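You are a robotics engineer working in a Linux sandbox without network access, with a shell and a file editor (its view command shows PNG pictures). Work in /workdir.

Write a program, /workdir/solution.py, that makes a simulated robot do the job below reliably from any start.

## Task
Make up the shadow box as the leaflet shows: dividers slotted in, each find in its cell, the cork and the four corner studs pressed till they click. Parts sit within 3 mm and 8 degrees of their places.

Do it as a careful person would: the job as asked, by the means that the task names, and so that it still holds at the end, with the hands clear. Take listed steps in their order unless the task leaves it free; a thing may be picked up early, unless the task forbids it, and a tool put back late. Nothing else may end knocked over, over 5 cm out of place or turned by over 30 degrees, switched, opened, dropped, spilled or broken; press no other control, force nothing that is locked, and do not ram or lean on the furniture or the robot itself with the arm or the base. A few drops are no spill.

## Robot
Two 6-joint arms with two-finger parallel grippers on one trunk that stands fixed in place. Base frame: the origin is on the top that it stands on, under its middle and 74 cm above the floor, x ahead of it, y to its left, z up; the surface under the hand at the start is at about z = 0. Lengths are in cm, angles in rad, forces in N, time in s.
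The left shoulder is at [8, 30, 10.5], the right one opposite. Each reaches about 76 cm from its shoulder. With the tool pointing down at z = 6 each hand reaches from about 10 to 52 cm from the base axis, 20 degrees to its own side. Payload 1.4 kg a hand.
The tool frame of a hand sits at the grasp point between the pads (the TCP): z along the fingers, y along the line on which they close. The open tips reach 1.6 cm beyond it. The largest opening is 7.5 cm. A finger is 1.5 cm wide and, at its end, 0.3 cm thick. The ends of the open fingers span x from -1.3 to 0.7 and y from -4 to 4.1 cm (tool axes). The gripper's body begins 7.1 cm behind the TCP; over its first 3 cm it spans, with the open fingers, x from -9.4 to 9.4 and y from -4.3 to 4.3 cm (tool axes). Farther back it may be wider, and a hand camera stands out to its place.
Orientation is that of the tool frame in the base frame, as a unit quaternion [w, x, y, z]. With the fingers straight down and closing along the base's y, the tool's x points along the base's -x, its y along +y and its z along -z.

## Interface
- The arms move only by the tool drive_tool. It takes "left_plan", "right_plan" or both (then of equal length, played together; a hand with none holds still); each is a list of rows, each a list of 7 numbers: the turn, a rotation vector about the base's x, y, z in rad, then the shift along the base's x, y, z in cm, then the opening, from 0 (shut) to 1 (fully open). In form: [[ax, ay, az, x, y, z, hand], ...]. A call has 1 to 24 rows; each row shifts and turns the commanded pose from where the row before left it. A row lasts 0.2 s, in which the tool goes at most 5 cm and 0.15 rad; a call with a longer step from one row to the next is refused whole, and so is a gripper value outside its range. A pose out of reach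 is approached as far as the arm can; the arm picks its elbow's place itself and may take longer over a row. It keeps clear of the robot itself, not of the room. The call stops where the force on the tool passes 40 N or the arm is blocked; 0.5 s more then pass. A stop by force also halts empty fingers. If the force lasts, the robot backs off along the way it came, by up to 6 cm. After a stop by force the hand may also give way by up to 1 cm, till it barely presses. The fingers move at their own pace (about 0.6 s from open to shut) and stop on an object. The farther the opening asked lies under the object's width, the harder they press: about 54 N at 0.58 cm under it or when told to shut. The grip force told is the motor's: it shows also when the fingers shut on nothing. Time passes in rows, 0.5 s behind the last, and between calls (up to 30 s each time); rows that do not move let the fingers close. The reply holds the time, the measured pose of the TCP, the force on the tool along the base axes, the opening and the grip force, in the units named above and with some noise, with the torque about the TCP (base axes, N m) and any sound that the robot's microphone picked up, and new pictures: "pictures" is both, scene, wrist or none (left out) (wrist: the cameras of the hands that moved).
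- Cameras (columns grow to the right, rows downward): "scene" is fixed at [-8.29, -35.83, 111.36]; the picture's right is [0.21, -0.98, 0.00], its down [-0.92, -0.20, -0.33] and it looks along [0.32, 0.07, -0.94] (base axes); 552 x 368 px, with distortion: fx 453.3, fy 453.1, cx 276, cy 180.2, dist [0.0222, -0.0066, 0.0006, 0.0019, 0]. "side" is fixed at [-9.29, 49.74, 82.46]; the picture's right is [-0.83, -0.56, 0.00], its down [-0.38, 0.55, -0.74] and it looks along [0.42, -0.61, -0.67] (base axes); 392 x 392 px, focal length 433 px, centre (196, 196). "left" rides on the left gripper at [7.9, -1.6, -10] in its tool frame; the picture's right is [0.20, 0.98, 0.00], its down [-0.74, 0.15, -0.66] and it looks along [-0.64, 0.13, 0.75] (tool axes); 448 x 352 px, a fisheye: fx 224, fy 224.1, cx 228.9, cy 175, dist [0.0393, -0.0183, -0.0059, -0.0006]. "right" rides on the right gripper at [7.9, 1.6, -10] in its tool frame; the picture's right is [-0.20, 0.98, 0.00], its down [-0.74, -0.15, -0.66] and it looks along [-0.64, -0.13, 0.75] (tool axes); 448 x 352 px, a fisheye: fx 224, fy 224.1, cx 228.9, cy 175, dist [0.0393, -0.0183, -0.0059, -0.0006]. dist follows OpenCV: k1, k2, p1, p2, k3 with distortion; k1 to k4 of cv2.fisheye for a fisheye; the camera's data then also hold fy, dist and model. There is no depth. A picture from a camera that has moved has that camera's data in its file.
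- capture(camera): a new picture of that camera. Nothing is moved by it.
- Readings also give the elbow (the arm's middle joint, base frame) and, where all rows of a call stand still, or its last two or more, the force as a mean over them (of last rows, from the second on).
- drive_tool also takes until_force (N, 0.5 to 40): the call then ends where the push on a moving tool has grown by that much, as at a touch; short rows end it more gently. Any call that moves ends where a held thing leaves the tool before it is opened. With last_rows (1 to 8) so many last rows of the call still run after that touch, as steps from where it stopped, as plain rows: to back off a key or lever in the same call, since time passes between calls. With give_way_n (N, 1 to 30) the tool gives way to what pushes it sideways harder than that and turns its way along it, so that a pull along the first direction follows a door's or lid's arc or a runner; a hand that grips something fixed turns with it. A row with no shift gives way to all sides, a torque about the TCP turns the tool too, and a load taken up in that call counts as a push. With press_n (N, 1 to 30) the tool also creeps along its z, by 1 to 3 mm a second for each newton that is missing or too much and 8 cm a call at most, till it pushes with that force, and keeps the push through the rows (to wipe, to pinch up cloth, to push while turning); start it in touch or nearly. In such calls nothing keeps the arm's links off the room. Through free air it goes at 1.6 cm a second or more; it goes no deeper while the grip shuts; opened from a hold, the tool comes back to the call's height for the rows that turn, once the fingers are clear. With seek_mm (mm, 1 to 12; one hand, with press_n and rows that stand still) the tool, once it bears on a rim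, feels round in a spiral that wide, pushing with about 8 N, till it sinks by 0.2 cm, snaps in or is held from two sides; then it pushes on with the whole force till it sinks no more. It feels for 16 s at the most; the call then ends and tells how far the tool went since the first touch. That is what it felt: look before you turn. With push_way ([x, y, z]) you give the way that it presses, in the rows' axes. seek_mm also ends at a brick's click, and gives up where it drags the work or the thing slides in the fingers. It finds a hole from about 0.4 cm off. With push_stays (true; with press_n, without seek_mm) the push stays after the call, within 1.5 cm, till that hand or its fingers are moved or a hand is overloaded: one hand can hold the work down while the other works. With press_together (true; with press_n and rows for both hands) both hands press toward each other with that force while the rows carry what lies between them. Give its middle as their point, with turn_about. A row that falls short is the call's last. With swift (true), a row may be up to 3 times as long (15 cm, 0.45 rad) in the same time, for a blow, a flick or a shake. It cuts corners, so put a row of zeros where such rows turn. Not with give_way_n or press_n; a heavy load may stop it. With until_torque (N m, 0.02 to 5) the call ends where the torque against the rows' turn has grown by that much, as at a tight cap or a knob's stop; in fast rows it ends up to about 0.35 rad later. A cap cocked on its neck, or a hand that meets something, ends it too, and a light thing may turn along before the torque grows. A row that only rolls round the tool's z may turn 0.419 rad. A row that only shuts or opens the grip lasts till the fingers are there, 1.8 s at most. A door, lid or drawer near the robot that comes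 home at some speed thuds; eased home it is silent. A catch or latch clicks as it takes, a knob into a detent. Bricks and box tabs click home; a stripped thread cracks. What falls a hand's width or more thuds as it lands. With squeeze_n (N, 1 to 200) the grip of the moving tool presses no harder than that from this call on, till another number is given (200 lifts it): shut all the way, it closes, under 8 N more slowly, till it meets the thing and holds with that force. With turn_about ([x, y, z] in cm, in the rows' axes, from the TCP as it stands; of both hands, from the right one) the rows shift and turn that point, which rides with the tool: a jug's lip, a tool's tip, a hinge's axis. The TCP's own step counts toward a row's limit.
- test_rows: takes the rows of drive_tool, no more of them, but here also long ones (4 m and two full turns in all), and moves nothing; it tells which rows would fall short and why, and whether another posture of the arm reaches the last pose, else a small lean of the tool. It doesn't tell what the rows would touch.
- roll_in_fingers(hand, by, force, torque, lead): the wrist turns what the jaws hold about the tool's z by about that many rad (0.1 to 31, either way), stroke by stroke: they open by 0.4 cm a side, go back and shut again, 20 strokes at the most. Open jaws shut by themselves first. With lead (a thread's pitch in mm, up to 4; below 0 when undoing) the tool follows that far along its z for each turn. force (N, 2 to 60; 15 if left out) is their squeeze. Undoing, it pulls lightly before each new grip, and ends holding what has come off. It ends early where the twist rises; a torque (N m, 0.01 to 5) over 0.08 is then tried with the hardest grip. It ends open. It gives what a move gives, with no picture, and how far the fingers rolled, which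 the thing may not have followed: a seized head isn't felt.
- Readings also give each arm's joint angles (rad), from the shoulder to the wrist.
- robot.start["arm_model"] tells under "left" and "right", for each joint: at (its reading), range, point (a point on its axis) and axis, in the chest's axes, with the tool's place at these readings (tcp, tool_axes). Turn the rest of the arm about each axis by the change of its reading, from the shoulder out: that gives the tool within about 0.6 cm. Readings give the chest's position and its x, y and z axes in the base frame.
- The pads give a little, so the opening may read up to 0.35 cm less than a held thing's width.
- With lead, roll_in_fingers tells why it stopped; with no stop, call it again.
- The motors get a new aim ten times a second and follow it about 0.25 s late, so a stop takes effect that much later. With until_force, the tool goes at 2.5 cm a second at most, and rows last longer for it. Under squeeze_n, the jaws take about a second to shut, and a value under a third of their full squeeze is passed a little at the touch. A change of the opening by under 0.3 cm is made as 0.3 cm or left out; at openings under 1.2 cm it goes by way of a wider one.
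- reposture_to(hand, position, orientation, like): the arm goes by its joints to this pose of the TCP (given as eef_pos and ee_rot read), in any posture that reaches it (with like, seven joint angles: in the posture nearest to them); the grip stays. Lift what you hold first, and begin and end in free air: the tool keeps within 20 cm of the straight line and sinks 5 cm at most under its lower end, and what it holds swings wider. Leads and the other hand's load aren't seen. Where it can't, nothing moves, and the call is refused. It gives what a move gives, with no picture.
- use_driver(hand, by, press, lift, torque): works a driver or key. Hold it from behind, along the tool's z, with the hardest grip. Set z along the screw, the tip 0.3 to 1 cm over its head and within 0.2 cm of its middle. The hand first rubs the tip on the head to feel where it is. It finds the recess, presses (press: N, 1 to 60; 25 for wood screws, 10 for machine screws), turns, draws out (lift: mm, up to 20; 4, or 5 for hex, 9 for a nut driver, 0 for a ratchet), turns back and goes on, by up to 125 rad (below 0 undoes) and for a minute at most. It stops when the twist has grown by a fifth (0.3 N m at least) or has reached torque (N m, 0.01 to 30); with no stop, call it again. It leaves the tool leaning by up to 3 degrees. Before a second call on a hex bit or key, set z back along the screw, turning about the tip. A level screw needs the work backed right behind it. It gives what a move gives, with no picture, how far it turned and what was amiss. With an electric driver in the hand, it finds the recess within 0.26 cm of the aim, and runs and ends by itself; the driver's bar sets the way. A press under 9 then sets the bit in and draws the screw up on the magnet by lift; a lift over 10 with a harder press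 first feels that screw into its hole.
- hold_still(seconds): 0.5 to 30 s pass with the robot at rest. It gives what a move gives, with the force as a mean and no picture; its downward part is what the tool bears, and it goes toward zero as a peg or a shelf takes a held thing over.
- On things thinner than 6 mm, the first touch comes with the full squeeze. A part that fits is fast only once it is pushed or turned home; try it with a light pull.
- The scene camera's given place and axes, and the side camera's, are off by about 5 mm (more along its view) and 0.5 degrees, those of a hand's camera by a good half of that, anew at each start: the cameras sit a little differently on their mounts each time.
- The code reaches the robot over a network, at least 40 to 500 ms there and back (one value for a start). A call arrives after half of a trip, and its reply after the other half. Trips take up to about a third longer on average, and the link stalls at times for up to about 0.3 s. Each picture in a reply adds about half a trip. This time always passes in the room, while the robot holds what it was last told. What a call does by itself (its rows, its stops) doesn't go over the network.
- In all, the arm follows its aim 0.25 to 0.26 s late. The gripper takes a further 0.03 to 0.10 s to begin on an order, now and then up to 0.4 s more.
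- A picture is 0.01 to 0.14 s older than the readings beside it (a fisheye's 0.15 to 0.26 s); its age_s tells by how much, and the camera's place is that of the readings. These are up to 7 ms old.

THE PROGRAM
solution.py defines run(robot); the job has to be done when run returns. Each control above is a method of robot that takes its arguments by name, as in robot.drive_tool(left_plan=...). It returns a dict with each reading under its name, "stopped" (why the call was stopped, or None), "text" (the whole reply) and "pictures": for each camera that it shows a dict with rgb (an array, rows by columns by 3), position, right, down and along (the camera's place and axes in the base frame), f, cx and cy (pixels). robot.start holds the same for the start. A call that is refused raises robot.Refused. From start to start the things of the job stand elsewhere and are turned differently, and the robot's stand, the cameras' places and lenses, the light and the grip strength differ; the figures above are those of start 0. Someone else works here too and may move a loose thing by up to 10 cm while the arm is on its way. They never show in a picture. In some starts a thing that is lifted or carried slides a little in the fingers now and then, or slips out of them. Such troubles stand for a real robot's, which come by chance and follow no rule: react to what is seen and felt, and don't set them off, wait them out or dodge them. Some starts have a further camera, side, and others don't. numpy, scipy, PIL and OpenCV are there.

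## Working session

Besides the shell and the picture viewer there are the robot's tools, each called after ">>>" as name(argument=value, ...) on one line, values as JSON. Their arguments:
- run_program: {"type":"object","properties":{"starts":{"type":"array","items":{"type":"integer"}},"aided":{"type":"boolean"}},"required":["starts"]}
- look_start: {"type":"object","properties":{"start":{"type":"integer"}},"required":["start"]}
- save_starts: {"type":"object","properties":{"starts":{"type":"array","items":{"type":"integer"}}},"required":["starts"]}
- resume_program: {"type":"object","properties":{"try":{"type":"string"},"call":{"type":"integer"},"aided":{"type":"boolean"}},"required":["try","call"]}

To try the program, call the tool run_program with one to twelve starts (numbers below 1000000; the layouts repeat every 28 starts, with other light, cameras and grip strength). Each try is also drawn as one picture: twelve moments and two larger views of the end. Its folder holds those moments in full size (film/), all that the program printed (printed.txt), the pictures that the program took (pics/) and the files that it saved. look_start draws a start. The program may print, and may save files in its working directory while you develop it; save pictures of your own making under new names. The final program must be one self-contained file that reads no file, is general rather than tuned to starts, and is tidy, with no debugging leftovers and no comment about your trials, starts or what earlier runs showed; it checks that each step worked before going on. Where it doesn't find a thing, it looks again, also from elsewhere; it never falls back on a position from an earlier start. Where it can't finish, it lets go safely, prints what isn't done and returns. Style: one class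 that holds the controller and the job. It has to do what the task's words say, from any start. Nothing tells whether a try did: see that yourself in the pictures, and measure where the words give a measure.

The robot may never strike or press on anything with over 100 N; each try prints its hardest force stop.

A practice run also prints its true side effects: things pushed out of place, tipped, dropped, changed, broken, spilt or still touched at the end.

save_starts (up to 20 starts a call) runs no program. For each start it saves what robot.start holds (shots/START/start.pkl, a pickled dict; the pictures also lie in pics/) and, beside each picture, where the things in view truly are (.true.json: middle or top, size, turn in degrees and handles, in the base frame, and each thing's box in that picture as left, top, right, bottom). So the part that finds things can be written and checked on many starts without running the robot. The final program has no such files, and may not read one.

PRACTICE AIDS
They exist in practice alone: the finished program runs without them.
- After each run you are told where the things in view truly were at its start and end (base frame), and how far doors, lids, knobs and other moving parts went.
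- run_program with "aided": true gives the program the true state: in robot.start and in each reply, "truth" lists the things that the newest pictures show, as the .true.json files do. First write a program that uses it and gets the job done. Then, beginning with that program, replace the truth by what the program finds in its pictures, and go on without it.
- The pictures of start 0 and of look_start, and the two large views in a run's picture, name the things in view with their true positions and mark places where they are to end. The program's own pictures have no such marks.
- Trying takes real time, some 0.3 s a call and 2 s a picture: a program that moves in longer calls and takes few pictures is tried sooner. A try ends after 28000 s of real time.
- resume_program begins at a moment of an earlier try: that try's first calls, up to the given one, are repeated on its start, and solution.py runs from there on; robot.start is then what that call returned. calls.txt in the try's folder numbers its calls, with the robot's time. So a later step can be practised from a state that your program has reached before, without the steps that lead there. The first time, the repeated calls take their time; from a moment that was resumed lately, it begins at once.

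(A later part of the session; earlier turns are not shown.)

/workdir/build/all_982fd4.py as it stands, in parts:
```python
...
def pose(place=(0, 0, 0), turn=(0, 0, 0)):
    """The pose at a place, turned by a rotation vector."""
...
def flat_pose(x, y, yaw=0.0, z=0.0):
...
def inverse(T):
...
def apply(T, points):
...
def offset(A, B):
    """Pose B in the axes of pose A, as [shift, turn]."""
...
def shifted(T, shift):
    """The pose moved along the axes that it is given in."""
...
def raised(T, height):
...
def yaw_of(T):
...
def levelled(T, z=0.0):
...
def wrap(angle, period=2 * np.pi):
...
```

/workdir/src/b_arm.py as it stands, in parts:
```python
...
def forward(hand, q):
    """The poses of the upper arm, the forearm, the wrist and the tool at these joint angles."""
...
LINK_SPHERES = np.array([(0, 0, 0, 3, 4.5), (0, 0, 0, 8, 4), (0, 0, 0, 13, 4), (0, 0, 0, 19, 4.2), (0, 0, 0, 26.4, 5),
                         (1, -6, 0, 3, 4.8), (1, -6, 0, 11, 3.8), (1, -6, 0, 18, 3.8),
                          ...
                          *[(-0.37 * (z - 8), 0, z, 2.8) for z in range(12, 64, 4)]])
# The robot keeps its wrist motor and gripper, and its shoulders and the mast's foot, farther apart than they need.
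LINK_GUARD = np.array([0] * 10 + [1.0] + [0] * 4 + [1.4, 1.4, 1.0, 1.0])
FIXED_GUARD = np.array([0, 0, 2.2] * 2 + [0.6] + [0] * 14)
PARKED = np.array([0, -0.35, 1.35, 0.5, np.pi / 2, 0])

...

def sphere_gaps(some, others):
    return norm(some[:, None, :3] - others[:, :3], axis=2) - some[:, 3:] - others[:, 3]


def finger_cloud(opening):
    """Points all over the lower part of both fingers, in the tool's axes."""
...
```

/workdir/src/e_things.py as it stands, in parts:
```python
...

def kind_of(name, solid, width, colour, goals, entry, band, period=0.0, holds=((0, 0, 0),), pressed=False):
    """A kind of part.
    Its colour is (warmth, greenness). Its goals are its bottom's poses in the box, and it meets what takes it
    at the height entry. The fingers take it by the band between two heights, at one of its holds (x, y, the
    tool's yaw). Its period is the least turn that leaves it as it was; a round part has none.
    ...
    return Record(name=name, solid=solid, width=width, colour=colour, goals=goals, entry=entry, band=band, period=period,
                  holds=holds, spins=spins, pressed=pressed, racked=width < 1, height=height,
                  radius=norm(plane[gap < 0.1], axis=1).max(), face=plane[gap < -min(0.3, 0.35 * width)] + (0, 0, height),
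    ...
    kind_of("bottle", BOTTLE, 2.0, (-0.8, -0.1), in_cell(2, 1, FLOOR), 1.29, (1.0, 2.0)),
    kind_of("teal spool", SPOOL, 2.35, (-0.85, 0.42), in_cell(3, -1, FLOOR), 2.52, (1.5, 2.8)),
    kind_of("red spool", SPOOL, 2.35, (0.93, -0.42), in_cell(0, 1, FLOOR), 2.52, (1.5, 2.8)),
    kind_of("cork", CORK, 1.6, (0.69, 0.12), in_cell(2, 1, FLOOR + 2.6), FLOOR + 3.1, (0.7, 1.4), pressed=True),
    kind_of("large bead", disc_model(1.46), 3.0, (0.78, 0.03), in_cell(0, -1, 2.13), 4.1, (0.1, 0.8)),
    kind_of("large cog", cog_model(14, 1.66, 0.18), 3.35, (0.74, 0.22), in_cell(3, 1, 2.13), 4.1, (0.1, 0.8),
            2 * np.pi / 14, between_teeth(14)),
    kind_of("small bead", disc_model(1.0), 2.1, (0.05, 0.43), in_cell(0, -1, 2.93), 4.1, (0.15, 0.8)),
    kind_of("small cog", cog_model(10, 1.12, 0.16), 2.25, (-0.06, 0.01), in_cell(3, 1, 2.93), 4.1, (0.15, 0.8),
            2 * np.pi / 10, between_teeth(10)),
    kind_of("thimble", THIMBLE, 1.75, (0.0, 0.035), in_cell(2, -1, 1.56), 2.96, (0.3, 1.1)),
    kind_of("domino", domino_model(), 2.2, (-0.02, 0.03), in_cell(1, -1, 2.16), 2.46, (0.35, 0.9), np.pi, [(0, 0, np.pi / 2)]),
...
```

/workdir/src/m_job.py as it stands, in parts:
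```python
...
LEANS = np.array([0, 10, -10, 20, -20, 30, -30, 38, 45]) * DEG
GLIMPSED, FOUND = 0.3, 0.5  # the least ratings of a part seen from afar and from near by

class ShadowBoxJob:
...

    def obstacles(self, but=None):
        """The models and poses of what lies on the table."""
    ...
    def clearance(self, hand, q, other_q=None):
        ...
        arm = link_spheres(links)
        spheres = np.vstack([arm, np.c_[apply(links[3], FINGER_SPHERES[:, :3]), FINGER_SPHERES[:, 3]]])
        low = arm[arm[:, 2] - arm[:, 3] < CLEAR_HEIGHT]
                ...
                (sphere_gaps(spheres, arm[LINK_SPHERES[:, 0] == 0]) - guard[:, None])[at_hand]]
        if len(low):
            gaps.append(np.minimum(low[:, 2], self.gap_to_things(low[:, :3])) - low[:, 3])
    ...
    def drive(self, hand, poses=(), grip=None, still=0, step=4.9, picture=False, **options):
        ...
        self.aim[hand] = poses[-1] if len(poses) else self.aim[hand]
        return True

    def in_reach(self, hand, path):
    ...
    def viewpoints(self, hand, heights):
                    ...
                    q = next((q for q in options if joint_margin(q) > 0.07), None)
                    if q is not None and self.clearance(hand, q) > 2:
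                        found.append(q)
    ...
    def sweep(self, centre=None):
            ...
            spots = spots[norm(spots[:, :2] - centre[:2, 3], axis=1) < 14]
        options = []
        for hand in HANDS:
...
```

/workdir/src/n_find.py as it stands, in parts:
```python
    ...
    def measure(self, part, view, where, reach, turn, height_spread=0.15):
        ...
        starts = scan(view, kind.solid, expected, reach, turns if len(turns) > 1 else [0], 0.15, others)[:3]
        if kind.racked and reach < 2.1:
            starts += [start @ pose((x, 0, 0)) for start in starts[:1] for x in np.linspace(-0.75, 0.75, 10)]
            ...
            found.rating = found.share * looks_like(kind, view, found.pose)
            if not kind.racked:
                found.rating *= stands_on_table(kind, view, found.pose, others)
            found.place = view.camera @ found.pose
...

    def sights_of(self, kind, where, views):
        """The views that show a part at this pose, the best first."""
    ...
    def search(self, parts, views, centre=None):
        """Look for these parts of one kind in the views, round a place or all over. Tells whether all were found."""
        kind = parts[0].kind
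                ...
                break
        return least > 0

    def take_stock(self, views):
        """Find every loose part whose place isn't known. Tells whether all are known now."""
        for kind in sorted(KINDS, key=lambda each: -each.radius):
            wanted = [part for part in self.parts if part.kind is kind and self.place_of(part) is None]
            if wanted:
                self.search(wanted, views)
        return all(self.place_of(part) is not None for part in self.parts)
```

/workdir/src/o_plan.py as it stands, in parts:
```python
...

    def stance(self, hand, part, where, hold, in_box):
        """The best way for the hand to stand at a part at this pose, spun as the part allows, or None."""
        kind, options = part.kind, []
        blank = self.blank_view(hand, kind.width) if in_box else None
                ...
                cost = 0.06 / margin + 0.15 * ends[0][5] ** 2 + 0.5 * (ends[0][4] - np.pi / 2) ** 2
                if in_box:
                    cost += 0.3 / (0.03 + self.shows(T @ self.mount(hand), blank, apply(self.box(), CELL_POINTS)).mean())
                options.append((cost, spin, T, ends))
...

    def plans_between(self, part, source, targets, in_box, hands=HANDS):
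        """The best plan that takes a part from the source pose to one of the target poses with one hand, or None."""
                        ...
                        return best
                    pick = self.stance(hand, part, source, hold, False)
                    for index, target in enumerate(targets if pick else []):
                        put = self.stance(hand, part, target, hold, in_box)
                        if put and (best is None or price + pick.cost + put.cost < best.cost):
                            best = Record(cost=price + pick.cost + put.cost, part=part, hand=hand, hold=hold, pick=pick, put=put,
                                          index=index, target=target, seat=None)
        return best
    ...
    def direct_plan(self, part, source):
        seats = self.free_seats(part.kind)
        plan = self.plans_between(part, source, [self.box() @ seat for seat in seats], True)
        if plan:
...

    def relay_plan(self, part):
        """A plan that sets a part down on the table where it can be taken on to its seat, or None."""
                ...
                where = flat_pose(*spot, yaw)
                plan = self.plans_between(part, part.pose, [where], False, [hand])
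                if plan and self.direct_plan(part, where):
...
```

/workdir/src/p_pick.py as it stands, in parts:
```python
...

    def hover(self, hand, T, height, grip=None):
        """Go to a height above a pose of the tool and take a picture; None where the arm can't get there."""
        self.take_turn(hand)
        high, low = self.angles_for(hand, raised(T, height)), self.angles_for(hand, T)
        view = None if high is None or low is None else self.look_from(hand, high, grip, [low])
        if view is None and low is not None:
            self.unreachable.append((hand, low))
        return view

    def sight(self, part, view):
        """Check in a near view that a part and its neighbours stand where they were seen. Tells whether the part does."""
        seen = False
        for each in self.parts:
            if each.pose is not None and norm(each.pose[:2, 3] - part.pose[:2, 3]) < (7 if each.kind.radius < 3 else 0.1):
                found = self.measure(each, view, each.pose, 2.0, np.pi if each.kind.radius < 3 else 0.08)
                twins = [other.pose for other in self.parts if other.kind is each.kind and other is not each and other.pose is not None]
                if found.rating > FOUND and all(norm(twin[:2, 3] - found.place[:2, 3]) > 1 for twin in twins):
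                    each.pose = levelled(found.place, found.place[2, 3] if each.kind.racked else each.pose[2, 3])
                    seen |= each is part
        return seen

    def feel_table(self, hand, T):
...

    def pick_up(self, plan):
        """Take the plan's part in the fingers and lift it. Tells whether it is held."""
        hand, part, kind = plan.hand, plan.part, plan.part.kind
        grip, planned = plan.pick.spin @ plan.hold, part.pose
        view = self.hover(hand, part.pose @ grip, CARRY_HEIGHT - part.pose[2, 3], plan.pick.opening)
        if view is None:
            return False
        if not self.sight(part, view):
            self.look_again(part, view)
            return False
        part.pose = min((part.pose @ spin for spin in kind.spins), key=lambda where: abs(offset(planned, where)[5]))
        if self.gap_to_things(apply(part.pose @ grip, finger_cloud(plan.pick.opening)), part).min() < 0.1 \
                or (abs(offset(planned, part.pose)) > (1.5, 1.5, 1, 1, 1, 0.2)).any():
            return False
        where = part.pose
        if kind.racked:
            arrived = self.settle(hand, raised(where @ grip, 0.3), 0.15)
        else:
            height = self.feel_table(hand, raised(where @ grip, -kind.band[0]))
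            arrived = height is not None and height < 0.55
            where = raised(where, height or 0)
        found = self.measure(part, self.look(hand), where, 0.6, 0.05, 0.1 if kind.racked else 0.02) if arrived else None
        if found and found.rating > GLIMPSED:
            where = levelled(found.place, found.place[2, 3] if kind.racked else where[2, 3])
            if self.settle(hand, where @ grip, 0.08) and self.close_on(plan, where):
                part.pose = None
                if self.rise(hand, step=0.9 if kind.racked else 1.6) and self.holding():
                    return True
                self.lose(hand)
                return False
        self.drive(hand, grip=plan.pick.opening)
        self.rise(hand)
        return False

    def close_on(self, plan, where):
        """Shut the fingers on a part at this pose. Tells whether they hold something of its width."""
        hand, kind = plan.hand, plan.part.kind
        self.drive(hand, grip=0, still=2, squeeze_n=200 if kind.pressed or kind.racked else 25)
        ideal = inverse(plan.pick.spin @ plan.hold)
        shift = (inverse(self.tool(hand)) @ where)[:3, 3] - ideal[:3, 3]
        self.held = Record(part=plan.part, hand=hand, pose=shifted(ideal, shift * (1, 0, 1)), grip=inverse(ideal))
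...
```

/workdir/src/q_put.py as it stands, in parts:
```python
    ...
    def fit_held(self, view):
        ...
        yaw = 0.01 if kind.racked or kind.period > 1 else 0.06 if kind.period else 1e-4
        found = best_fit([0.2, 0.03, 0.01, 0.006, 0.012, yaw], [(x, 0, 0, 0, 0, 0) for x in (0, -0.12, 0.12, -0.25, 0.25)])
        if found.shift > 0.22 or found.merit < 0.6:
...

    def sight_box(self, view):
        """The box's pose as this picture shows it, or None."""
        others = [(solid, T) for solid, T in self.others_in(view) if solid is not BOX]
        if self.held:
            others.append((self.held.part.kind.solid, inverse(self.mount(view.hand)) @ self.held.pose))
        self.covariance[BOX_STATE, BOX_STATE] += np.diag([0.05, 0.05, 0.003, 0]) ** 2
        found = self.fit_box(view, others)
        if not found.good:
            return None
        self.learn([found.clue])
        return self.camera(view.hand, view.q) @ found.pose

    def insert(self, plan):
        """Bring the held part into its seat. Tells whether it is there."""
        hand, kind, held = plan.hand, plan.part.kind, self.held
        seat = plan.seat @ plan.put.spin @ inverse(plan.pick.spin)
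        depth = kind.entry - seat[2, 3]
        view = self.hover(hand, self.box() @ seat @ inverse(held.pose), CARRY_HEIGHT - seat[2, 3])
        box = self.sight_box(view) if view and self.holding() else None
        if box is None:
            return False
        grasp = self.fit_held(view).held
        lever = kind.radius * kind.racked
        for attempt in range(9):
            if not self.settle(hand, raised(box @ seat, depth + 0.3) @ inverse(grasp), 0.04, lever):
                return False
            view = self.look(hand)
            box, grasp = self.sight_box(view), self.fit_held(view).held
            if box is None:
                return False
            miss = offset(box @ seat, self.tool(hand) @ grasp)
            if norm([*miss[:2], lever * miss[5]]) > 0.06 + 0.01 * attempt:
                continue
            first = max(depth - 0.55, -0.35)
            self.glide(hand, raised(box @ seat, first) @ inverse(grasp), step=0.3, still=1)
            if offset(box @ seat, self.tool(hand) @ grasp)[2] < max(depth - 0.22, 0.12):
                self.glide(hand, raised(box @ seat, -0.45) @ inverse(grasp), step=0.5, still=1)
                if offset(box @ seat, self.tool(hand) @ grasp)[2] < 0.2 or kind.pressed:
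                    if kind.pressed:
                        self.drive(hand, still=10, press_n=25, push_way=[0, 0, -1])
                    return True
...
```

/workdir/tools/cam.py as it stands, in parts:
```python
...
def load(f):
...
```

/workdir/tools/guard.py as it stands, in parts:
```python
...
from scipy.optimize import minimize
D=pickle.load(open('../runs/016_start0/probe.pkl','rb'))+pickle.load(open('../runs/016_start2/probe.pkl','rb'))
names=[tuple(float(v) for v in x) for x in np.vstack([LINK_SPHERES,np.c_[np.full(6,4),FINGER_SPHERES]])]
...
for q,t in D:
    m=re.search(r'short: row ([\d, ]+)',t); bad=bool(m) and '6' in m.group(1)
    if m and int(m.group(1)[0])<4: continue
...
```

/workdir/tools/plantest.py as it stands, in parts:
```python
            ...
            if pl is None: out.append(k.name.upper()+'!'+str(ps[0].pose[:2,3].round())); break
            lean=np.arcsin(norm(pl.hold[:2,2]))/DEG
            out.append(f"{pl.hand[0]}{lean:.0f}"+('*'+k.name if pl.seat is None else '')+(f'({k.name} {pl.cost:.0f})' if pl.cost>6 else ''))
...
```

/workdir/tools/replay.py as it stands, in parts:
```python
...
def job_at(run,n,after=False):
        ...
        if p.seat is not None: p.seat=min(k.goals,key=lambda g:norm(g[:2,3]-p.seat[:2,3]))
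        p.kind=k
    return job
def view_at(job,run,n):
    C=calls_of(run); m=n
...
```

```bash
cd /workdir && python3 - <<'E'
def sub(p,a,b,count=1):
    s=open(p).read(); assert a in s,(p,a); open(p,'w').write(s.replace(a,b,count))
def between(p,a,b,new):
    s=open(p).read(); i=s.index(a); j=s.index(b,i) if b else len(s); open(p,'w').write(s[:i]+new+s[j:])
p='src/n_find.py'
sub(p,'if kind.racked and reach < 2.1:','if kind.racked and norm(expected[:3, 3]) < 23:')
sub(p,'            if not kind.racked:\n                found.rating *=','            if not kind.racked and not self.in_box(where):\n                found.rating *=')
sub('src/m_job.py','    def obstacles','''    def in_box(self, where):
        return (abs(offset(self.box(), where)[:2]) < (BOX_LENGTH, BOX_WIDTH)).all()

    def obstacles''')
p='src/o_plan.py'
sub(p,'def stance(self, hand, part, where, hold, in_box):','def stance(self, hand, part, where, hold):')
sub(p,'kind, options = part.kind, []','kind, in_box, options = part.kind, self.in_box(where), []')
sub(p,'def plans_between(self, part, source, targets, in_box, hands=HANDS):','def plans_between(self, part, source, targets, hands=HANDS):')
sub(p,'source, hold, False)','source, hold)'); sub(p,'target, hold, in_box)','target, hold)')
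sub(p,'hold=hold, pick=pick, put=put,\n                                          index=index, target=target, seat=None)','opening=pick.opening,\n                                          grip=pick.spin @ hold, index=index, target=target, seat=None)')
sub(p,'for seat in seats], True)','for seat in seats])'); sub(p,'[where], False, [hand])','[where], [hand])')
between(p,'    def relay_plan','        options = []','''    def free_spots(self, part):
        """Spots (x, y) on the table with room for the part and the fingers."""
        spots = GRID[::2, ::2].reshape(-1, 2)
        spots = spots[self.open_table(spots, part.kind.radius + 2.5)]
        return spots[self.gap_to_things(np.c_[spots, np.full(len(spots), 0.25)], part) > min(5.9, part.kind.radius + 2.5)]

    def relay_plan(self, part):
        """A plan that sets a part down on the table where it can be taken on to its seat, or None."""
        kind, seat, spots = part.kind, self.box() @ self.free_seats(part.kind)[0], self.free_spots(part)
''')
p='src/p_pick.py'
between(p,'    def hover','    def sight','''    def hover(self, hand, T, height, grip=None):
        """Go to a height above a pose of the tool and take a picture; None where the arm doesn't get there."""
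        self.park(OTHER[hand])
        high, low = self.angles_for(hand, raised(T, height)), self.angles_for(hand, T)
        view = None if high is None or low is None else self.look_from(hand, high, grip, [low])
        if view is None and low is not None and (self.held is None or self.holding()):
            self.unreachable.append((hand, low))
        return view

    def approach(self, parts):
        """Plan the next move for one of these parts and go above it. Returns the plan with a picture, or None."""
        for _ in range(15):
            plan = self.plan_for(parts)
            if plan is None:
                break
            plan.view = self.hover(plan.hand, plan.part.pose @ plan.grip, CARRY_HEIGHT - plan.part.pose[2, 3], plan.opening)
            if plan.view:
                return plan
        return None

''')
between(p,'    def pick_up',None,'''    def pick_up(self, plan):
        """From above the plan's part, take it in the fingers and lift it. Tells whether it is held."""
        hand, part, kind, planned = plan.hand, plan.part, plan.part.kind, plan.part.pose
        if not self.sight(part, plan.view):
            self.look_again(part, plan.view)
            return False
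        where = part.pose = min((part.pose @ spin for spin in kind.spins), key=lambda T: abs(offset(planned, T)[5]))
        if self.gap_to_things(apply(where @ plan.grip, finger_cloud(plan.opening)), part).min() < 0.1 - 0.1 * self.in_box(where) \\
                or (abs(offset(planned, where)) > (1.5, 1.5, 1, 1, 1, 0.2)).any():
            return False
        by_touch = not kind.racked and not self.in_box(where)
        if by_touch:
            height = self.feel_table(hand, raised(where @ plan.grip, -kind.band[0]))
            arrived = height is not None and height < 0.55
            where = raised(where, height or 0)
        else:
            arrived = self.settle(hand, raised(where @ plan.grip, 0.3), 0.15)
        found = self.measure(part, self.look(hand), where, 0.6, 0.05, 0.02 if by_touch else 0.1) if arrived else None
        if found and found.rating > GLIMPSED:
            where = levelled(found.place, (where if by_touch else found.place)[2, 3])
            if self.settle(hand, where @ plan.grip, 0.12) and self.close_on(plan, where):
                part.pose = None
                return self.rise(hand, step=1.6 if by_touch else 0.9) and self.holding()
        self.drive(hand, grip=plan.opening)
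        self.rise(hand)
        return False

    def close_on(self, plan, where):
        """Shut the fingers on a part at this pose. Tells whether they hold something of its width."""
        hand, kind = plan.hand, plan.part.kind
        self.drive(hand, grip=0, still=2, squeeze_n=200 if kind.pressed or kind.racked else 25)
        ideal = inverse(plan.grip)
        shift = (inverse(self.tool(hand)) @ where)[:3, 3] - ideal[:3, 3]
        self.held = Record(part=plan.part, hand=hand, pose=shifted(ideal, shift * (1, 0, 1)), doubt=0.0)
        if not self.holding():
            self.held = None
        return self.held is not None

    def holding(self):
        width, opening = self.held.part.kind.width, self.reply[self.held.hand + "_opening"]
        return max(0.1, width - 0.55) < opening < width + 0.3

    def lose(self):
        """Give up the part in the fingers, which has slipped out, and look for it below them."""
        hand, part = self.held.hand, self.held.part
        part.pose, self.held = levelled(self.tool(hand) @ self.held.pose), None
        self.rise(hand)
        self.drive(hand, grip=FULL_OPENING, still=2, squeeze_n=200, picture=True)
        self.look_again(part, self.look(hand))

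    def look_again(self, part, view):
        """Find a part that isn't where it was expected: in this view, then in new ones round that place."""
        expected = part.pose
        if self.search([part], [view], expected) < FOUND and not self.search([part], [view, *self.sweep(expected)], expected):
            self.mirages.append((part.kind, expected[:2, 3]))
            self.search([part], self.views)

    def look_everywhere(self):
        """Picture the table anew and look for all parts whose place isn't known."""
        self.views = self.sweep() or self.views
        self.take_stock(self.views)
''')
p='src/n_find.py'
sub(p,'round a place or all over. Tells whether all were found."""','round a place or all over. Returns the least rating."""')
sub(p,'                        return True\n','                        return least\n'); sub(p,'        return least > 0\n','        return least\n')
between(p,'    def take_stock',None,'''    def take_stock(self, views):
        """Find every loose part whose place isn't known."""
        for kind in sorted(KINDS, key=lambda each: -each.radius):
            wanted = [part for part in self.parts if part.kind is kind and self.place_of(part) is None]
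            if wanted:
                self.search(wanted, views)
''')
p='src/q_put.py'
sub(p,'for x in (0, -0.12, 0.12, -0.25, 0.25)])','for x in np.linspace(-0.5, 0.5, 9)])')
between(p,'    def sight_box',None,'''    def sight_box(self, view):
        """The box's pose as this picture shows it, even if it was moved; None where it doesn't show."""
        def fitted(shift, turn):
            others = [(solid, T) for solid, T in self.others_in(view) if solid is not BOX and shift < 1]
            if self.held:
                others.append((self.held.part.kind.solid, inverse(self.mount(view.hand)) @ self.held.pose))
            self.covariance[BOX_STATE, BOX_STATE] += np.diag([shift, shift, turn, 0]) ** 2
            return self.fit_box(view, others)

        found = fitted(0.05, 0.003)
        if found.share < 0.68:
            covariance = self.covariance.copy()
            elsewhere = fitted(4, 0.1)
            if elsewhere.good and elsewhere.share > found.share + 0.08:
                self.learn([elsewhere.clue])
                view.camera = self.camera(view.hand, view.q)
                found = fitted(0.2, 0.02)
            else:
                self.covariance = covariance
        if not found.good:
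            return None
        self.learn([found.clue])
        view.camera = self.camera(view.hand, view.q)
        return view.camera @ found.pose

    def find_box_again(self, hand):
        """Look for the box from other places. Tells whether it was found."""
        for q in self.box_views(hand, 4):
            view = self.look_from(hand, q)
            if view and self.sight_box(view) is not None:
                return True
        return False

    def deliver(self, goal):
        """Carry the held part to its goal in the box, put it in and let go. Tells whether it is in."""
        held, hand = self.held, self.held.hand
        for _ in range(8):
            expected = self.box()
            stance = self.stance(hand, held.part, expected @ goal, inverse(held.pose)) if self.holding() else None
            if stance is None:
                return False
            seat = goal @ stance.spin
            view = self.hover(hand, expected @ seat @ inverse(held.pose), CARRY_HEIGHT - seat[2, 3])
            if view is None or not self.holding():
                continue
            box = self.sight_box(view)
            if box is None and not self.find_box_again(hand):
                return False
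            if box is not None and norm(offset(expected @ seat, self.box() @ seat)[:2]) < 1.5:
                self.fit_held(view)
                if self.insert(seat, box):
                    self.let_go(stance.opening)
                    held.part.seat = goal
                    return True
                self.ease(hand)
                self.rise(hand)
                if norm(offset(expected, self.box())[:2]) < 1.5:
                    return False
        return False

    def insert(self, seat, box):
        """Let the held part down into its seat, tapping round it where it doesn't go in. Tells whether it is in."""
        held, hand, kind = self.held, self.held.hand, self.held.part.kind
        depth, lever = kind.entry - seat[2, 3], kind.radius * kind.racked
        along = yaw_of(self.tool(hand))

        def tool_at(height, aside=(0, 0)):
            return shifted(box @ seat, apply(flat_pose(0, 0, along), (*aside, height))) @ inverse(held.pose)

        def height_now():
            return offset(box @ seat, self.tool(hand) @ held.pose)[2]

        def look_closely():
            nonlocal box
            view, before = self.look(hand), tool_at(0)
            box = self.sight_box(view)
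            return norm(offset(before, tool_at(0))[:3]) if box is not None and self.holding() and self.fit_held(view) else np.inf

        for _ in range(3):
            change = look_closely() if self.settle(hand, tool_at(depth + 0.45 + held.doubt), 0.3, lever) else np.inf
            if change > 1.5:
                return False
            if change < 0.3:
                break
        probes = [(0.18, 0.18)] * int(depth < 0.35)
        for aside in probes + TAPS:
            if not (self.settle(hand, tool_at(depth + 0.3 + held.doubt, aside), kind.play, lever)
                    and self.glide(hand, tool_at(max(depth - 0.75 - held.doubt, -0.45), aside), step=0.3, still=1)):
                return False
            if kind.pressed:
                if self.press(hand, tool_at(-0.2, aside)):
                    return True
            elif aside not in probes and height_now() < depth - min(0.4, depth / 2):
                for push in (0, 7):
                    if self.glide(hand, tool_at(-0.45, aside), push, step=0.5, still=1) and height_now() < 0.2 + held.doubt:
                        return True
            self.ease(hand)
            if look_closely() > 1.5:
                return False
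            self.bear_on(height_now() - depth)
        return False

    def bear_on(self, excess):
        """Correct the held part's pose along the camera's line of sight, as it touches what it seems to lie above by excess."""
        held = self.held
        if abs(excess) < 0.3 + 2 * held.doubt:
            sight = (inverse(held.pose) @ self.mount(held.hand))[:3, 3]
            held.pose, held.doubt = held.pose @ pose(-excess * sight / sight[2]), 0.0

    def press(self, hand, T):
        """Press toward a pose of the tool, harder and harder. Tells whether something clicked."""
        for push in (6, 12, 18, 24, 29):
            moved = self.glide(hand, T, push, step=0.6, still=1)
            if "snap" in self.reply["text"] or not moved:
                break
        return "snap" in self.reply["text"]

    def ease(self, hand):
        """Take back the push on the tool."""
        self.glide(hand, self.tool(hand), step=1.5)

    def let_go(self, opening):
        """Ease the push, open the fingers and leave upward. Returns where the part was left."""
        hand = self.held.hand
        self.ease(hand)
        where = self.tool(hand) @ self.held.pose
        self.drive(hand, grip=opening, still=1)
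        self.held = None
        self.rise(hand, step=1.0, still=1, picture=True)
        return where

    def set_down(self, target=None):
        """Set the held part down on the table, at the target or else at a free spot. Tells whether it stands there."""
        held, hand = self.held, self.held.hand
        spots, here = self.free_spots(held.part), self.tool(hand) @ held.pose
        strain = (norm(spots - SHOULDER[hand][:2], axis=1) - 33) ** 2 / 4 + norm(spots - here[:2, 3], axis=1)
        turns = np.arange(0, held.part.kind.period + 0.01, np.pi / 4)
        for where in [target] * (target is not None) + [flat_pose(*spots[i], yaw) for i in np.argsort(strain)[:40:2] for yaw in turns]:
            stance = self.stance(hand, held.part, where, inverse(held.pose))
            view = stance and self.hover(hand, where @ stance.spin @ inverse(held.pose), CARRY_HEIGHT)
            if not self.holding():
                return False
            if view:
                self.fit_held(view)
                height = self.feel_table(hand, where @ stance.spin @ inverse(held.pose))
                if height is not None and height < 0.55 + 2 * held.doubt:
                    held.part.pose = levelled(self.let_go(stance.opening))
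                    return True
                self.rise(hand)
        return False

    def check_seat(self, part, view):
        """Fit a part at its seat in a picture. The result tells how well it shows and how far it is off, or is None."""
        box = self.sight_box(view)
        if box is None:
            return None
        kind, expected = part.kind, inverse(view.camera) @ box @ part.seat
        spread = [0.2, 0.2, 0.05, 0.03, 0.03, 0.1 if kind.period else 1e-4]
        found = fit(view, kind.solid, expected, spread, (4, 3, 2, 1.5), others=self.others_in(view, part))
        found.rating, found.miss = found.share * looks_like(kind, view, found.pose), offset(expected, found.pose)
        return found

    def install(self, kind):
        """Put all parts of a kind in their seats. Tells whether they are."""
        for _ in range(4 + 3 * len(kind.goals)):
            parts = [part for part in self.parts if part.kind is kind and part.seat is None]
            if not parts:
                return True
            plan = self.approach([part for part in parts if part.pose is not None])
            if plan is None:
                for part in parts:
                    part.pose = None
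                self.unreachable.clear()
                self.look_everywhere()
            elif self.pick_up(plan):
                if plan.seat is None:
                    self.set_down(plan.target)
                elif self.deliver(plan.seat):
                    self.check_seat(plan.part, self.look(plan.hand))
            if self.held and self.holding():
                self.set_down()
            if self.held:
                self.lose()
        return all(part.seat is not None for part in self.parts if part.kind is kind)
''')
sub('src/m_job.py',"GLIMPSED, FOUND","""TAPS = [(0, 0), (0, 0), (0.07, 0), (-0.07, 0), (0, 0.07), (0, -0.07), (0.14, 0), (-0.14, 0), (0.09, 0.09), (-0.09, -0.09),
        (0.09, -0.09), (-0.09, 0.09)]  # where to try a seat, along the fingers' width and across it
GLIMPSED, FOUND""")
p='src/e_things.py'
sub(p,'period=0.0, holds=((0, 0, 0),), pressed=False):','period=0.0, holds=((0, 0, 0),), pressed=False, play=0.05):')
sub(p,'holds=holds, spins=spins, pressed=pressed,','holds=holds, spins=spins, pressed=pressed, play=play,')
sub(p,"at the height entry. The","at the height entry, where it may be off by play. The")
for a in ['2.52, (1.5, 2.8))']*2+['4.1, (0.1, 0.8))','4.1, (0.15, 0.8))','2.96, (0.3, 1.1))','between_teeth(14))','between_teeth(10))']:
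    sub(p,a,a[:-1]+', play=0.1)')
sub(p,'(0.7, 1.4), pressed=True)','(0.7, 1.4), pressed=True, play=0.1)')
E
cat > tools/devjob.py <<'E'
# logging subclass for practice runs
from dev import *
def f(a,n=2): return '['+' '.join(f'%.{n}f'%x for x in np.ravel(a))+']'
class Dev(ShadowBoxJob):
    target=None
    def log(s,*a):
        with open('log.txt','a') as o: print(f"#{s.robot.n} t{s.reply['time']:.0f}",*a,file=o)
    def snap(s,name):
        d={k:v for k,v in s.__dict__.items() if k not in('robot','views','reply','lastbox')}
        d['parts']=[Record(**{**vars(p),'kind':Record(name=p.kind.name)}) for p in s.parts]
        if s.held: d['held']=Record(**{**vars(s.held),'part':[i for i,p in enumerate(s.parts) if p is s.held.part][0]})
        pickle.dump(d,open(f'snap_{s.robot.n}_{name}.pkl','wb'))
    def drive(s,hand,poses=(),**k):
        ok=super().drive(hand,poses,**k)
        extra=[l for l in s.reply['text'].split('\n') if not l.startswith(('left_','right_','chest','time','left joints','right joints','stops so far'))]
        if not ok or extra: s.log('drive',ok,s.reply['stopped'],extra)
        return ok
    def miss(s,hand):
        if not(s.held and s.target is not None and s.seen is not None): return ''
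        T=s.tool(hand); P=T@s.held.pose; G=s.seen@s.target; d=flat_pose(0,0,-yaw_of(T))[:3,:3]@(P[:3,3]-G[:3,3])
        return 'miss '+f(d)+' %.0f'%(offset(G,P)[5]*1e3)
    def settle(s,hand,T,tol,*a,**k):
        n=s.robot.n; ok=super().settle(hand,T,tol,*a,**k); h=s.tool(hand)
        s.log(' settle',ok,'n',s.robot.n-n,'err',f(h[:3,3]-T[:3,3]),s.miss(hand)); return ok
    def glide(s,hand,T,push=0,**k):
        ok=super().glide(hand,T,push,**k); s.log(' glide',sys._getframe(1).f_code.co_name,push or '','err',f(s.tool(hand)[:3,3]-T[:3,3]),'F',f(s.reply[hand+'_force'],0),s.miss(hand)); return ok
    def calibrate(s,close):
        ok=super().calibrate(close); s.log('calibrate',ok,len(close),f(s.state[BOX_STATE])); return ok
    def take_stock(s,views):
        super().take_stock(views); s.log('STOCK missing',[p.kind.name for p in s.parts if s.place_of(p) is None]); s.snap('stock')
    def plan_for(s,parts):
        p=super().plan_for(parts); s.snap('plan')
        s.log('PLAN',*( (p.part.kind.name,p.hand,'lean %.0f'%(np.arcsin(norm(p.grip[:2,2]))/DEG),'cost %.1f'%p.cost,'from',f(p.part.pose[:2,3],0),'to',f(p.target[:2,3],0),'relay' if p.seat is None else '') if p else [None])); return p
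    def measure(s,part,view,where,*a,**k):
        r=super().measure(part,view,where,*a,**k)
        if sys._getframe(1).f_code.co_name in('sight','pick_up'): s.log(' measure',part.kind.name,'%.2f'%r.rating,f(offset(where,r.place)[[0,1,2,5]]))
        return r
    def feel_table(s,hand,T):
        h=super().feel_table(hand,T); s.log(' table',h and round(h,2)); return h
    def close_on(s,plan,where):
        ok=super().close_on(plan,where); s.log(' close',ok,s.reply[plan.hand+'_opening'],s.reply[plan.hand+'_finger_force'],f(offset(inverse(plan.grip),s.held.pose)[:3]) if ok else ''); s.snap('close'); return ok
    def fit_held(s,view):
        b=s.held.pose; ok=super().fit_held(view); r=s.held.last; s.log(' held merit %.2f n %d'%(r.merit,r.count),f(s.held.pose[:3,3]-b[:3,3]),f(offset(b,s.held.pose)[3:]*1e3,0),'SLID' if s.held.doubt else '',s.miss(view.hand))
        s.pic(view,'held',[(s.held.part.kind.solid,r.pose,())]); return ok
    def bear_on(s,e):
        super().bear_on(e); s.log(' BLOCKED excess %.2f'%e,s.miss(s.held.hand))
    def fit_box(s,view,others=(),**k):
        r=super().fit_box(view,others,**k)
        if sys._getframe(1).f_code.co_name=='fitted':
            o=offset(s.box(),s.camera(view.hand,view.q)@r.pose); s.log(' box share %.2f n %d'%(r.share,r.count),f(o[:3]),f(o[3:]*1e3,0)); s.lastbox=(BOX,r.pose,others)
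        return r
    def sight_box(s,view):
        s.seen=super().sight_box(view); return s.seen
    def pic(s,view,name,items):
        with open('fits.pkl','ab') as o: pickle.dump((s.robot.n,name,view.hand,view.gripper,items+[getattr(s,'lastbox',None)]),o)
    def check_seat(s,part,view):
        c=super().check_seat(part,view)
        s.log('SEATED',part.kind.name,*(('rating %.2f share %.2f n %d'%(c.rating,c.share,c.count),f(c.miss[:3]),f(c.miss[3:]*1e3,0)) if c else ()))
        if c: s.pic(view,'seated',[(part.kind.solid,c.pose,())])
        return c
    def insert(s,seat,box):
        s.target=seat; ok=super().insert(seat,box); s.log('insert',ok,s.miss(s.held.hand)); s.target=None; return ok
    def pick_up(s,plan):
        ok=super().pick_up(plan); s.log('pick',ok); return ok
for _n in 'lose look_again look_everywhere set_down find_box_again deliver'.split():
    def _w(s,*a,_n=_n,**k):
        if _n!='deliver': s.log(_n.upper())
        r=getattr(ShadowBoxJob,_n)(s,*a,**k)
        if _n!='deliver' or not r: s.log(' ',_n,'->',r)
        return r
    setattr(Dev,_n,_w)
E
python3 - <<'E'
p='/workdir/tools/replay.py'; s=open(p).read()
s=s.replace("        p.kind=k\n","        p.kind=k\n    if job.held and isinstance(job.held.part,int): job.held.part=job.parts[job.held.part]\n")
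open(p,'w').write(s)
p='/workdir/tools/plantest.py'; s=open(p).read()
s=s.replace('pl.hold[:2,2]','pl.grip[:2,2]'); open(p,'w').write(s)
E
cd tools; (python3 plantest.py $(seq 0 13) > /tmp/p1.txt 2>&1 &  python3 plantest.py $(seq 14 27) > /tmp/p2.txt 2>&1; wait); cut -c1-200 /tmp/p1.txt /tmp/p2.txt
```

```text
0 box 28,-20,-88 cpu 3 r0 r0 r10 r10 r0 r0 r0 r30 r0 r20 r0 r0 r0 r30 r0
1 box 28,-10,-92 cpu 4 l10 l0 l10 r30 l20 r0 r0 r20 r0 r10 r0 r0 r0 r0 r10
2 box 29,10,-92 cpu 3 l0 l0 l0 l0 l10 r10 r30 r0 r30 r10 l10 l0 l0 r30 r10*mask r30
3 box 28,15,-90 cpu 2 l0 l0 l0 l0 l0 r0 l0 r20 l10 r10 l0 l0 r30 l0 r20
4 box 21,-3,168 cpu 11 l20 l0 l0 l0 r0 r0 r0 r0 r0 r10 r0 SMALL COG![  0. -37.] r0 l20 MASK![ 12. -21.]
5 box 27,7,-178 cpu 13 l0 l0 l0 l0 r20 r10 r10 r0 r20 r10 l0 l0 THIMBLE![ 15. -31.] r10 MASK![  6. -10.]
6 box 27,14,-87 cpu 2 l0 l0 l0 l0 r10 l0 l20 l0 l20 r10 l30 r0 l0 l10 l10
7 box 28,-20,-90 cpu 3 r0 r0 r10 r10 r0 r0 r0 r20 r10 r10 r0 r0 r0 r0 r0*mask r10
8 box 28,-10,-90 cpu 3 r10 l0 l10 r30 r20 r0 r0 r0 r0 r10 r0 r0 r0 r0 r0
9 box 21,9,-17 cpu 3 l0 l0 l0 l0 l0 r10 r10 r0 r10 r10 r0 r10 l0 r0 r10*mask l0
10 box 28,-1,-88 cpu 12 l0 l0 l0 l0 r0 r10 r0 r10 r10 r0 r0 r0 r0 MASK![ 16. -28.] r10
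11 box 27,-1,-94 cpu 9 l0 l0 l0 l0 r0 r0 r10 r20 r20 r10 r0 r0 r10 DOMINO![ 5. -7.] r0
12 box 26,-15,-2 cpu 3 r10 l10 r10 l10 r0 r0 r0 r0 r0 r10 r10 r0 r10 r0 r20
13 box 27,-8,-90 cpu 4 l10 l0 l10 l10 r0 r0 r20 r0 r0 r10 r0 r0 r0 r10 r38*mask l0
14 box 30,-10,-95 cpu 3 r10 l0 l10 r30 r0 r10 r0 r0 r0 r10 r0 r0 r0 r0 r0
15 box 30,21,-81 cpu 3 l0 l0 l0 l0 l10 l10 l0 l0 l0 l10 l30 l10 l0 l20 l0
16 box 27,-4,-86 cpu 3 l10 l0 l0 l10 r0 r0 r10 r0 r0 r10 r0 r0 r0 l0 r0
17 box 31,-2,-97 cpu 12 l10 l10 l0 l0 l10 r0 r10 r0 r10 r10 r10 l20 THIMBLE![ 14. -24.] r0 r0
18 box 28,-10,-90 cpu 5 r10 l0 l10 r30 r0 r0 r10 r0 r0 r20 r0 r0 r0 r0 r38*mask l10
19 box 28,10,-90 cpu 3 l0 l0 l0 l0 l0 l0 l10 l0 l10 r10 r20 l0 l0 r20 r10
20 box 23,-13,-90 cpu 4 r0 r10 l0 r20 r0 r10 r0 r0 r10 r0 r0 r0 r0 r0 l10
21 box 28,20,-88 cpu 3 l0 l0 l0 l0 l0 l10 l20 l0 l10 r20 l0 l10 l0 l0 l30
22 box 27,11,-83 cpu 3 l0 l0 l0 l0 l0 r0 l0 r10 r20 r10 l10 l20 l0 r10 r20
23 box 28,0,-90 cpu 2 l0 l0 l0 l0 r0 r0 r10 r0 r10 r10 r0 r0 l0 r0 r0
24 box 31,9,-165 cpu 3 l0 l0 l0 l0 r10 r10 l10 l0 r30 r10 r30 r10 l0 l20 l30
25 box 31,12,-93 cpu 4 l0 l0 l0 l0 l10 r10 r38 l0 l10 r10 r30 l20 l0 l0 r38
26 box 24,10,-89 cpu 4 l0 l0 l0 l0 r10 r0 l10 r0 r20 r10 r20 l0 l0 l10 r20
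27 box 26,-26,-56 cpu 4 r20 r0 r0 r10 r10 r10 r45(red spool 7) r0 r10 r45(large cog 6) r0 r30 r38 r10 r0
```

```bash
cd /workdir/tools; python3 - <<'E'
from replay import *
import re
D=pickle.load(open('../runs/016_start0/probe.pkl','rb'))+pickle.load(open('../runs/016_start2/probe.pkl','rb'))
out=[]
for q,t in D:
    m=re.search(r'short: row ([\d, ]+)',t); bad=bool(m) and '6' in m.group(1)
    L=forward('right',q); T=L[3]; d=T[:2,3]-(6,-30); r=norm(d)
    if r>11.5: continue
    yaw=np.arctan2(-T[0,1],T[1,1]); lean=np.arcsin(T[:2,2]@(np.cos(yaw),np.sin(yaw)))
    arm=link_spheres(L); sp=np.vstack([arm,np.c_[apply(L[3],FINGER_SPHERES[:,:3]),FINGER_SPHERES[:,3]]]); at=np.r_[HAND_SPHERES,[True]*6]; gd=np.r_[LINK_GUARD,np.zeros(6)]
    a=(sphere_gaps(sp,FIXED_SPHERES)-gd[:,None]-FIXED_GUARD)[at].min(); b=(sphere_gaps(sp,arm[:5])-gd[:,None])[at].min()
    out.append((bad,round(lean/DEG),round(r,1),round(T[2,3]),round(wrap(yaw-np.arctan2(d[1],d[0]))/DEG),round(a,1),round(b,1)))
print('ok: (lean r z yaw fixedgap uppergap)'); print(' '.join(str(tuple(float(x) for x in o[1:])).replace('.0','') for o in sorted(out) if not o[0]))
print('bad, lean<0'); print(' '.join(str(tuple(float(x) for x in o[1:])).replace('.0','') for o in sorted(out) if o[0] and o[1]<-5))
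print(len(out),sum(o[0] for o in out))
E
```

```text
ok: (lean r z yaw fixedgap uppergap)
(-30, 8.9, 8, 39, 0.5, -0.6) (-30, 9, 8, -43, 0.4, -0.4) (-30, 9.3, 7, -18, 1.4, -0.8) (-30, 9.3, 7, 47, 0.6, -0) (-30, 9.3, 8, -45, 0.7, -0.1) (-30, 9.4, 7, -19, 1.4, -0.7) (-30, 9.7, 8, 0, 2.2, -0.2) (-30, 9.8, 8, -54, 0.7, 0.7) (-30, 10, 2, -40, 0.4, -0.7) (-30, 10, 2, -4, 1, -0.8) (-30, 10.1, 2, -2, 1.1, -0.6) (-30, 10.2, 2, -6, 1, -0.7) (-30, 10.5, 2, -49, 0.9, 0.1) (-30, 10.5, 8, 0, 3, 0.2) (-30, 10.6, 2, -48, 1, 0.1) (-20, 9.5, 7, -3, 1.9, -0.5) (-20, 9.6, 7, -5, 2, -0.6) (-20, 10.6, 8, -20, 2.5, -0.2) (-20, 10.7, 8, -54, 1.3, 1.9) (-20, 10.8, 8, -56, 1.2, 2.2) (-10, 8.9, 8, -35, -0.2, -0.9) (-10, 10.8, 8, -52, 1, 2) (-10, 10.9, 8, 1, 1.8, -0.8) (-10, 11, 8, -30, 1.9, -0.3) (-10, 11, 8, 40, 1.6, 0.6) (-10, 11.1, 8, 5, 1.8, -0.9) (-10, 11.2, 7, -20, 1.8, -0.8) (-10, 11.3, 2, -55, -0.3, 0.9) (0, 10.6, 7, -33, 0.5, -0.5) (0, 10.8, 8, -50, 0.4, 1.7) (0, 11, 8, -30, 0.4, -0.7) (0, 11.5, 8, 63, 0.5, 1.8) (10, 9.9, 7, -30, -1.1, -1) (10, 11.4, 7, -56, -0.2, 1.4) (20, 11.3, 8, -36, -1.4, 0.3)
bad, lean<0
(-30, 8.6, 2, -98, -2.9, -0.3) (-30, 8.8, 8, -47, 0.1, -0.3) (-30, 8.9, 7, -86, -1.7, -0.7) (-30, 8.9, 8, 59, -0.4, 0.4) (-30, 8.9, 8, 79, -1.3, -0.1) (-30, 9, 7, -56, -0.1, 0.3) (-30, 9, 7, 70, -0.8, 0.6) (-30, 9.1, 7, 97, -2.3, -1.4) (-30, 9.4, 2, -80, -0.7, 1.2) (-30, 9.4, 7, 46, 0.8, 0) (-30, 9.5, 2, 69, 0.4, 0.7) (-30, 9.8, 2, -93, -1.6, 0.7) (-30, 9.8, 2, 100, -2.2, 0.3) (-30, 10, 2, -83, -0.5, 1.4) (-30, 10, 2, 98, -1.9, 0.5) (-30, 10.1, 2, -81, -0.1, 1.7) (-30, 10.3, 7, -120, -3.4, -2) (-30, 10.3, 7, 63, 0.8, 1.6) (-30, 10.4, 2, -94, -1.2, 1) (-30, 10.5, 7, 82, 0.1, 0.9) (-30, 10.5, 8, 85, -0.2, 0.6) (-30, 10.5, 8, 89, -0.5, 0.3) (-30, 10.6, 2, 86, -0.3, 1.7) (-30, 10.7, 2,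 -67, 1.3, 1.4) (-30, 10.7, 2, 49, 1, 0.2) (-30, 10.8, 2, 107, -2.1, 0.5) (-30, 10.8, 8, -50, 1.9, 1.1) (-30, 10.9, 2, 95, -0.8, 1.3) (-30, 11, 2, -125, -3.3, -0.2) (-30, 11.1, 8, -97, -0.7, 0.2) (-30, 11.1, 8, 95, -0.5, 0.4) (-30, 11.3, 2, -108, -1.8, 0.8) (-30, 11.3, 2, -93, -0.3, 1.7) (-30, 11.3, 2, 114, -2.2, 0.5) (-30, 11.4, 8, -95, -0.3, 0.6) (-20, 8.5, 7, -70, -1.6, -0.1) (-20, 8.7, 2, -63, -1, -0) (-20, 8.7, 7, -1, 1.2, -0.8) (-20, 8.8, 7, -100, -2.9, -1.7) (-20, 8.9, 7, -84, -1.8, -0.7) (-20, 9.1, 2, -76, -1.6, 0.6) (-20, 9.1, 7, -57, -0.4, 1.1) (-20, 9.1, 8, -94, -2.2, -1.1) (-20, 9.2, 2, -70, -1.1, 0.9) (-20, 9.2, 8, 26, 0.9, -0.8) (-20, 9.3, 2, 95, -2.9, -0.2) (-20, 9.4, 8, 35, 0.7, -0.3) (-20, 9.5, 7, 118, -3.4, -1.9) (-20, 9.5, 8, 110, -3, -1.6) (-20, 9.6, 2, 112, -3.8, -0.8) (-20, 9.6, 7, -97, -2.1, -0.9) (-20, 9.6, 8, -120, -3.4, -1.9) (-20, 10, 7, -80, -0.6, 0.4) (-20, 10.1, 2, 48, -0.8, -0.6) (-20, 10.2, 2, 57, -0.3, 0.3) (-20, 10.4, 2, -78, -0.6, 1.4) (-20, 10.5, 7, -73, 0.2, 1.2) (-20, 10.6, 2, 68, 0.3, 1.6) (-20, 10.6, 2, 93, -1.6, 0.7) (-20, 10.8, 2, -45, -0.5, -0.3) (-20, 11, 2, 104, -2, 0.6) (-20, 11.1, 2, 69, 0.7, 2) (-20, 11.1, 2, 128, -3.2, -0.1) (-20, 11.1, 8, 34, 2.4, 0.6) (-20, 11.2, 7, -81, 0.4, 1.3) (-20, 11.3, 2, -127, -3.1, -0) (-20, 11.3, 2, -68, 0.9, 2.1) (-20, 11.3, 2, 4, -0.4, -1) (-10, 8.5, 8, 43, -0.9, -0.3) (-10, 8.7, 7, 96, -2.7, -1.3) (-10, 8.8, 8, -72, -1.7, -0.3) (-10, 9, 2, -49, -2.2, -0.9) (-10, 9, 2, 51, -2, -0.7) (-10, 9, 7, -94, -2.5, -1.1) (-10, 9, 7, -69, -1.3, -0) (-10, 9.1, 7, 44, -0.3, 0.1) (-10, 9.2, 2, -107, -4.1, -1.1) (-10, 9.2, 2, 96, -3.6, -0.7) (-10, 9.2, 8, 113, -3, -1.4) (-10, 9.3, 2, 68, -1.9, 0.5) (-10, 9.3, 7, 57, -0.6, 0.8) (-10, 9.4, 7, -65, -0.8, 0.5) (-10, 9.5, 8, 36, 0.4, -0.6) (-10, 9.6, 2, -56, -1.2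, 0.2) (-10, 9.8, 2, 119, -3.9, -0.8) (-10, 9.8, 8, 92, -1.7, -0.3) (-10, 10, 2, -86, -2.3, 0.3) (-10, 10.1, 2, 50, -1.5, -0.3) (-10, 10.2, 8, -113, -2.1, -0.5) (-10, 10.3, 7, 99, -1.6, -0.1) (-10, 10.3, 8, -127, -3.8, -1.8) (-10, 10.4, 2, 85, -1.8, 0.6) (-10, 10.7, 2, 86, -1.6, 0.8) (-10, 11.3, 2, -97, -1.6, 1) (-10, 11.3, 7, 58, 1.3, 2.3) (-10, 11.4, 2, 104, -1.8, 0.8) (-10, 11.5, 2, 59, 0.3, 1.6) (-10, 11.5, 2, 112, -2.1, 0.7)
250 215
```

```bash
cd /workdir && cat > tools/ed.py <<'E'
def sub(p,a,b,count=1):
    p='/workdir/'+p; s=open(p).read(); assert a in s,(p,a); open(p,'w').write(s.replace(a,b,count))
def between(p,a,b,new):
    p='/workdir/'+p; s=open(p).read(); i=s.index(a); j=s.index(b,i) if b else len(s); open(p,'w').write(s[:i]+new+s[j:])
E
cd tools; python3 - <<'E'
from ed import *
p='src/b_arm.py'
between(p,'# The robot keeps its wrist','PARKED = ','''# How much wider than these spheres the robot takes its parts to be when it keeps clear of itself.
HAND_GUARD = np.array([0, 0, 1.3, 0, 0, -1.5, -1.5, 1.8, 1.8, 1.4, 1.4] + [-0.8, 0.3, 0.6] * 2)
BODY_GUARD = np.array([0, 0, 2.5] * 2 + [1.2, -0.7] + [0.3] * 13 + [0.9] + [-1.1] * 4)
''')
sub(p,'def finger_cloud','''def body_gaps(links):
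    """The gaps from the spheres round the hand to those round the feet, the mast and its own upper arm."""
    arm = link_spheres(links)
    return sphere_gaps(np.vstack([arm[HAND_SPHERES], finger_spheres(links)]), np.vstack([FIXED_SPHERES, arm[LINK_SPHERES[:, 0] == 0]]))


def guard_gap(hand, q):
    """About how far the arm is from where the robot would refuse to take it."""
    return (body_gaps(forward(hand, q)) - HAND_GUARD[:, None] - BODY_GUARD).min()


def finger_cloud''')
sub(p,'def sphere_gaps','''def finger_spheres(links):
    return np.c_[apply(links[3], FINGER_SPHERES[:, :3]), FINGER_SPHERES[:, 3]]


def sphere_gaps''')
p='src/m_job.py'
between(p,'        spheres = np.vstack([arm, np.c_[apply(links[3], FINGER','        if len(low):','''        spheres = np.vstack([arm, finger_spheres(links)])
        low = arm[arm[:, 2] - arm[:, 3] < CLEAR_HEIGHT]
        gaps = [body_gaps(links) + 2 * (np.arange(len(BODY_GUARD)) >= len(FIXED_SPHERES))]
        if self.held and self.held.hand == hand:
            load = apply(links[3] @ self.held.pose, np.c_[np.linspace(-1, 1, 7) * self.held.part.kind.radius, np.zeros((7, 2))])
            spheres = np.vstack([spheres, np.c_[load + (0, 0, 1), np.ones(7)]])
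            low = np.vstack([low, np.c_[load, np.full(7, 0.6)][load[:, 2] < CLEAR_HEIGHT]])
            gaps.append(sphere_gaps(spheres[-7:], FIXED_SPHERES))
        centres, radii = spheres[:, :3], spheres[:, 3]
        gaps += [leaflet_gap(apply(inverse(self.leaflet), centres)) - radii - 1,
                 (self.table[:, 2] - centres[:, :2] @ self.table[:, :2].T).min(1) - radii,
                 sphere_gaps(spheres, link_spheres(self.links(OTHER[hand], other_q))) - 1]
''')
sub(p,'if q is not None and self.clearance(hand, q) > 2:','if q is not None and self.clearance(hand, q) > 2 and guard_gap(hand, q) > 1:')
p='src/o_plan.py'
sub(p,'''                if in_box:
''','''                cost += max(0.0, 1.5 - min(guard_gap(hand, q) for q in ends)) ** 2
                if in_box:
''')
E
(python3 plantest.py $(seq 0 13) > /tmp/p1.txt 2>&1 &  python3 plantest.py $(seq 14 27) > /tmp/p2.txt 2>&1; wait); cut -c1-200 /tmp/p1.txt /tmp/p2.txt | grep -E '\(|\*|!|Error|line'
```

```text
2 box 29,10,-92 cpu 4 l0 l0 l0 l0 l10 r10 r30 r0 r30 r10 l10 l0 l0 r30 r30(mask 8)
4 box 21,-3,168 cpu 4 l20 l0 l0 l0 r0 r0 r0 r0 r0 r10 r0 r30(small cog 7) r0 r10 r20*mask r0
5 box 27,7,-178 cpu 3 l0 l0 l0 l0 r20 r0 r10 r0 r20 r10 l0 l0 r30(thimble 7) r10 r20*mask r10
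7 box 28,-20,-90 cpu 3 r0 r10 r10 r10 r0 r0 r0 r20 r10 r10 r0 r0 r0 r10 r0*mask r10
9 box 21,9,-17 cpu 3 l0 l0 l0 l0 l0 r10 r10 r0 r10 r10 r0 r10 l0 r0 r10*mask l0
10 box 28,-1,-88 cpu 3 l0 l0 l0 l0 r0 r10 r0 r10 r10 r0 r0 r0 r0 r0(mask 22) r10
11 box 27,-1,-94 cpu 4 l0 l0 l0 l0 r0 r0 r10 r20 r20 r10 r0 r0 r10 r20(domino 11) r0
13 box 27,-8,-90 cpu 5 l10 l0 l10 l10 r0 r0 r20 r0 r0 r10 r0 r0 r0 r10 r45*mask l0
18 box 28,-10,-90 cpu 6 r10 l0 l10 r30 r0 r0 r10 r0 r0 r20 r0 r0 r0 r10 r38*mask l10
27 box 26,-26,-56 cpu 2 r20 r0 r0 r10 r10 r10 r45(red spool 6) r0 r10 r45(large cog 6) r0 r30 r38 r10 r0
```

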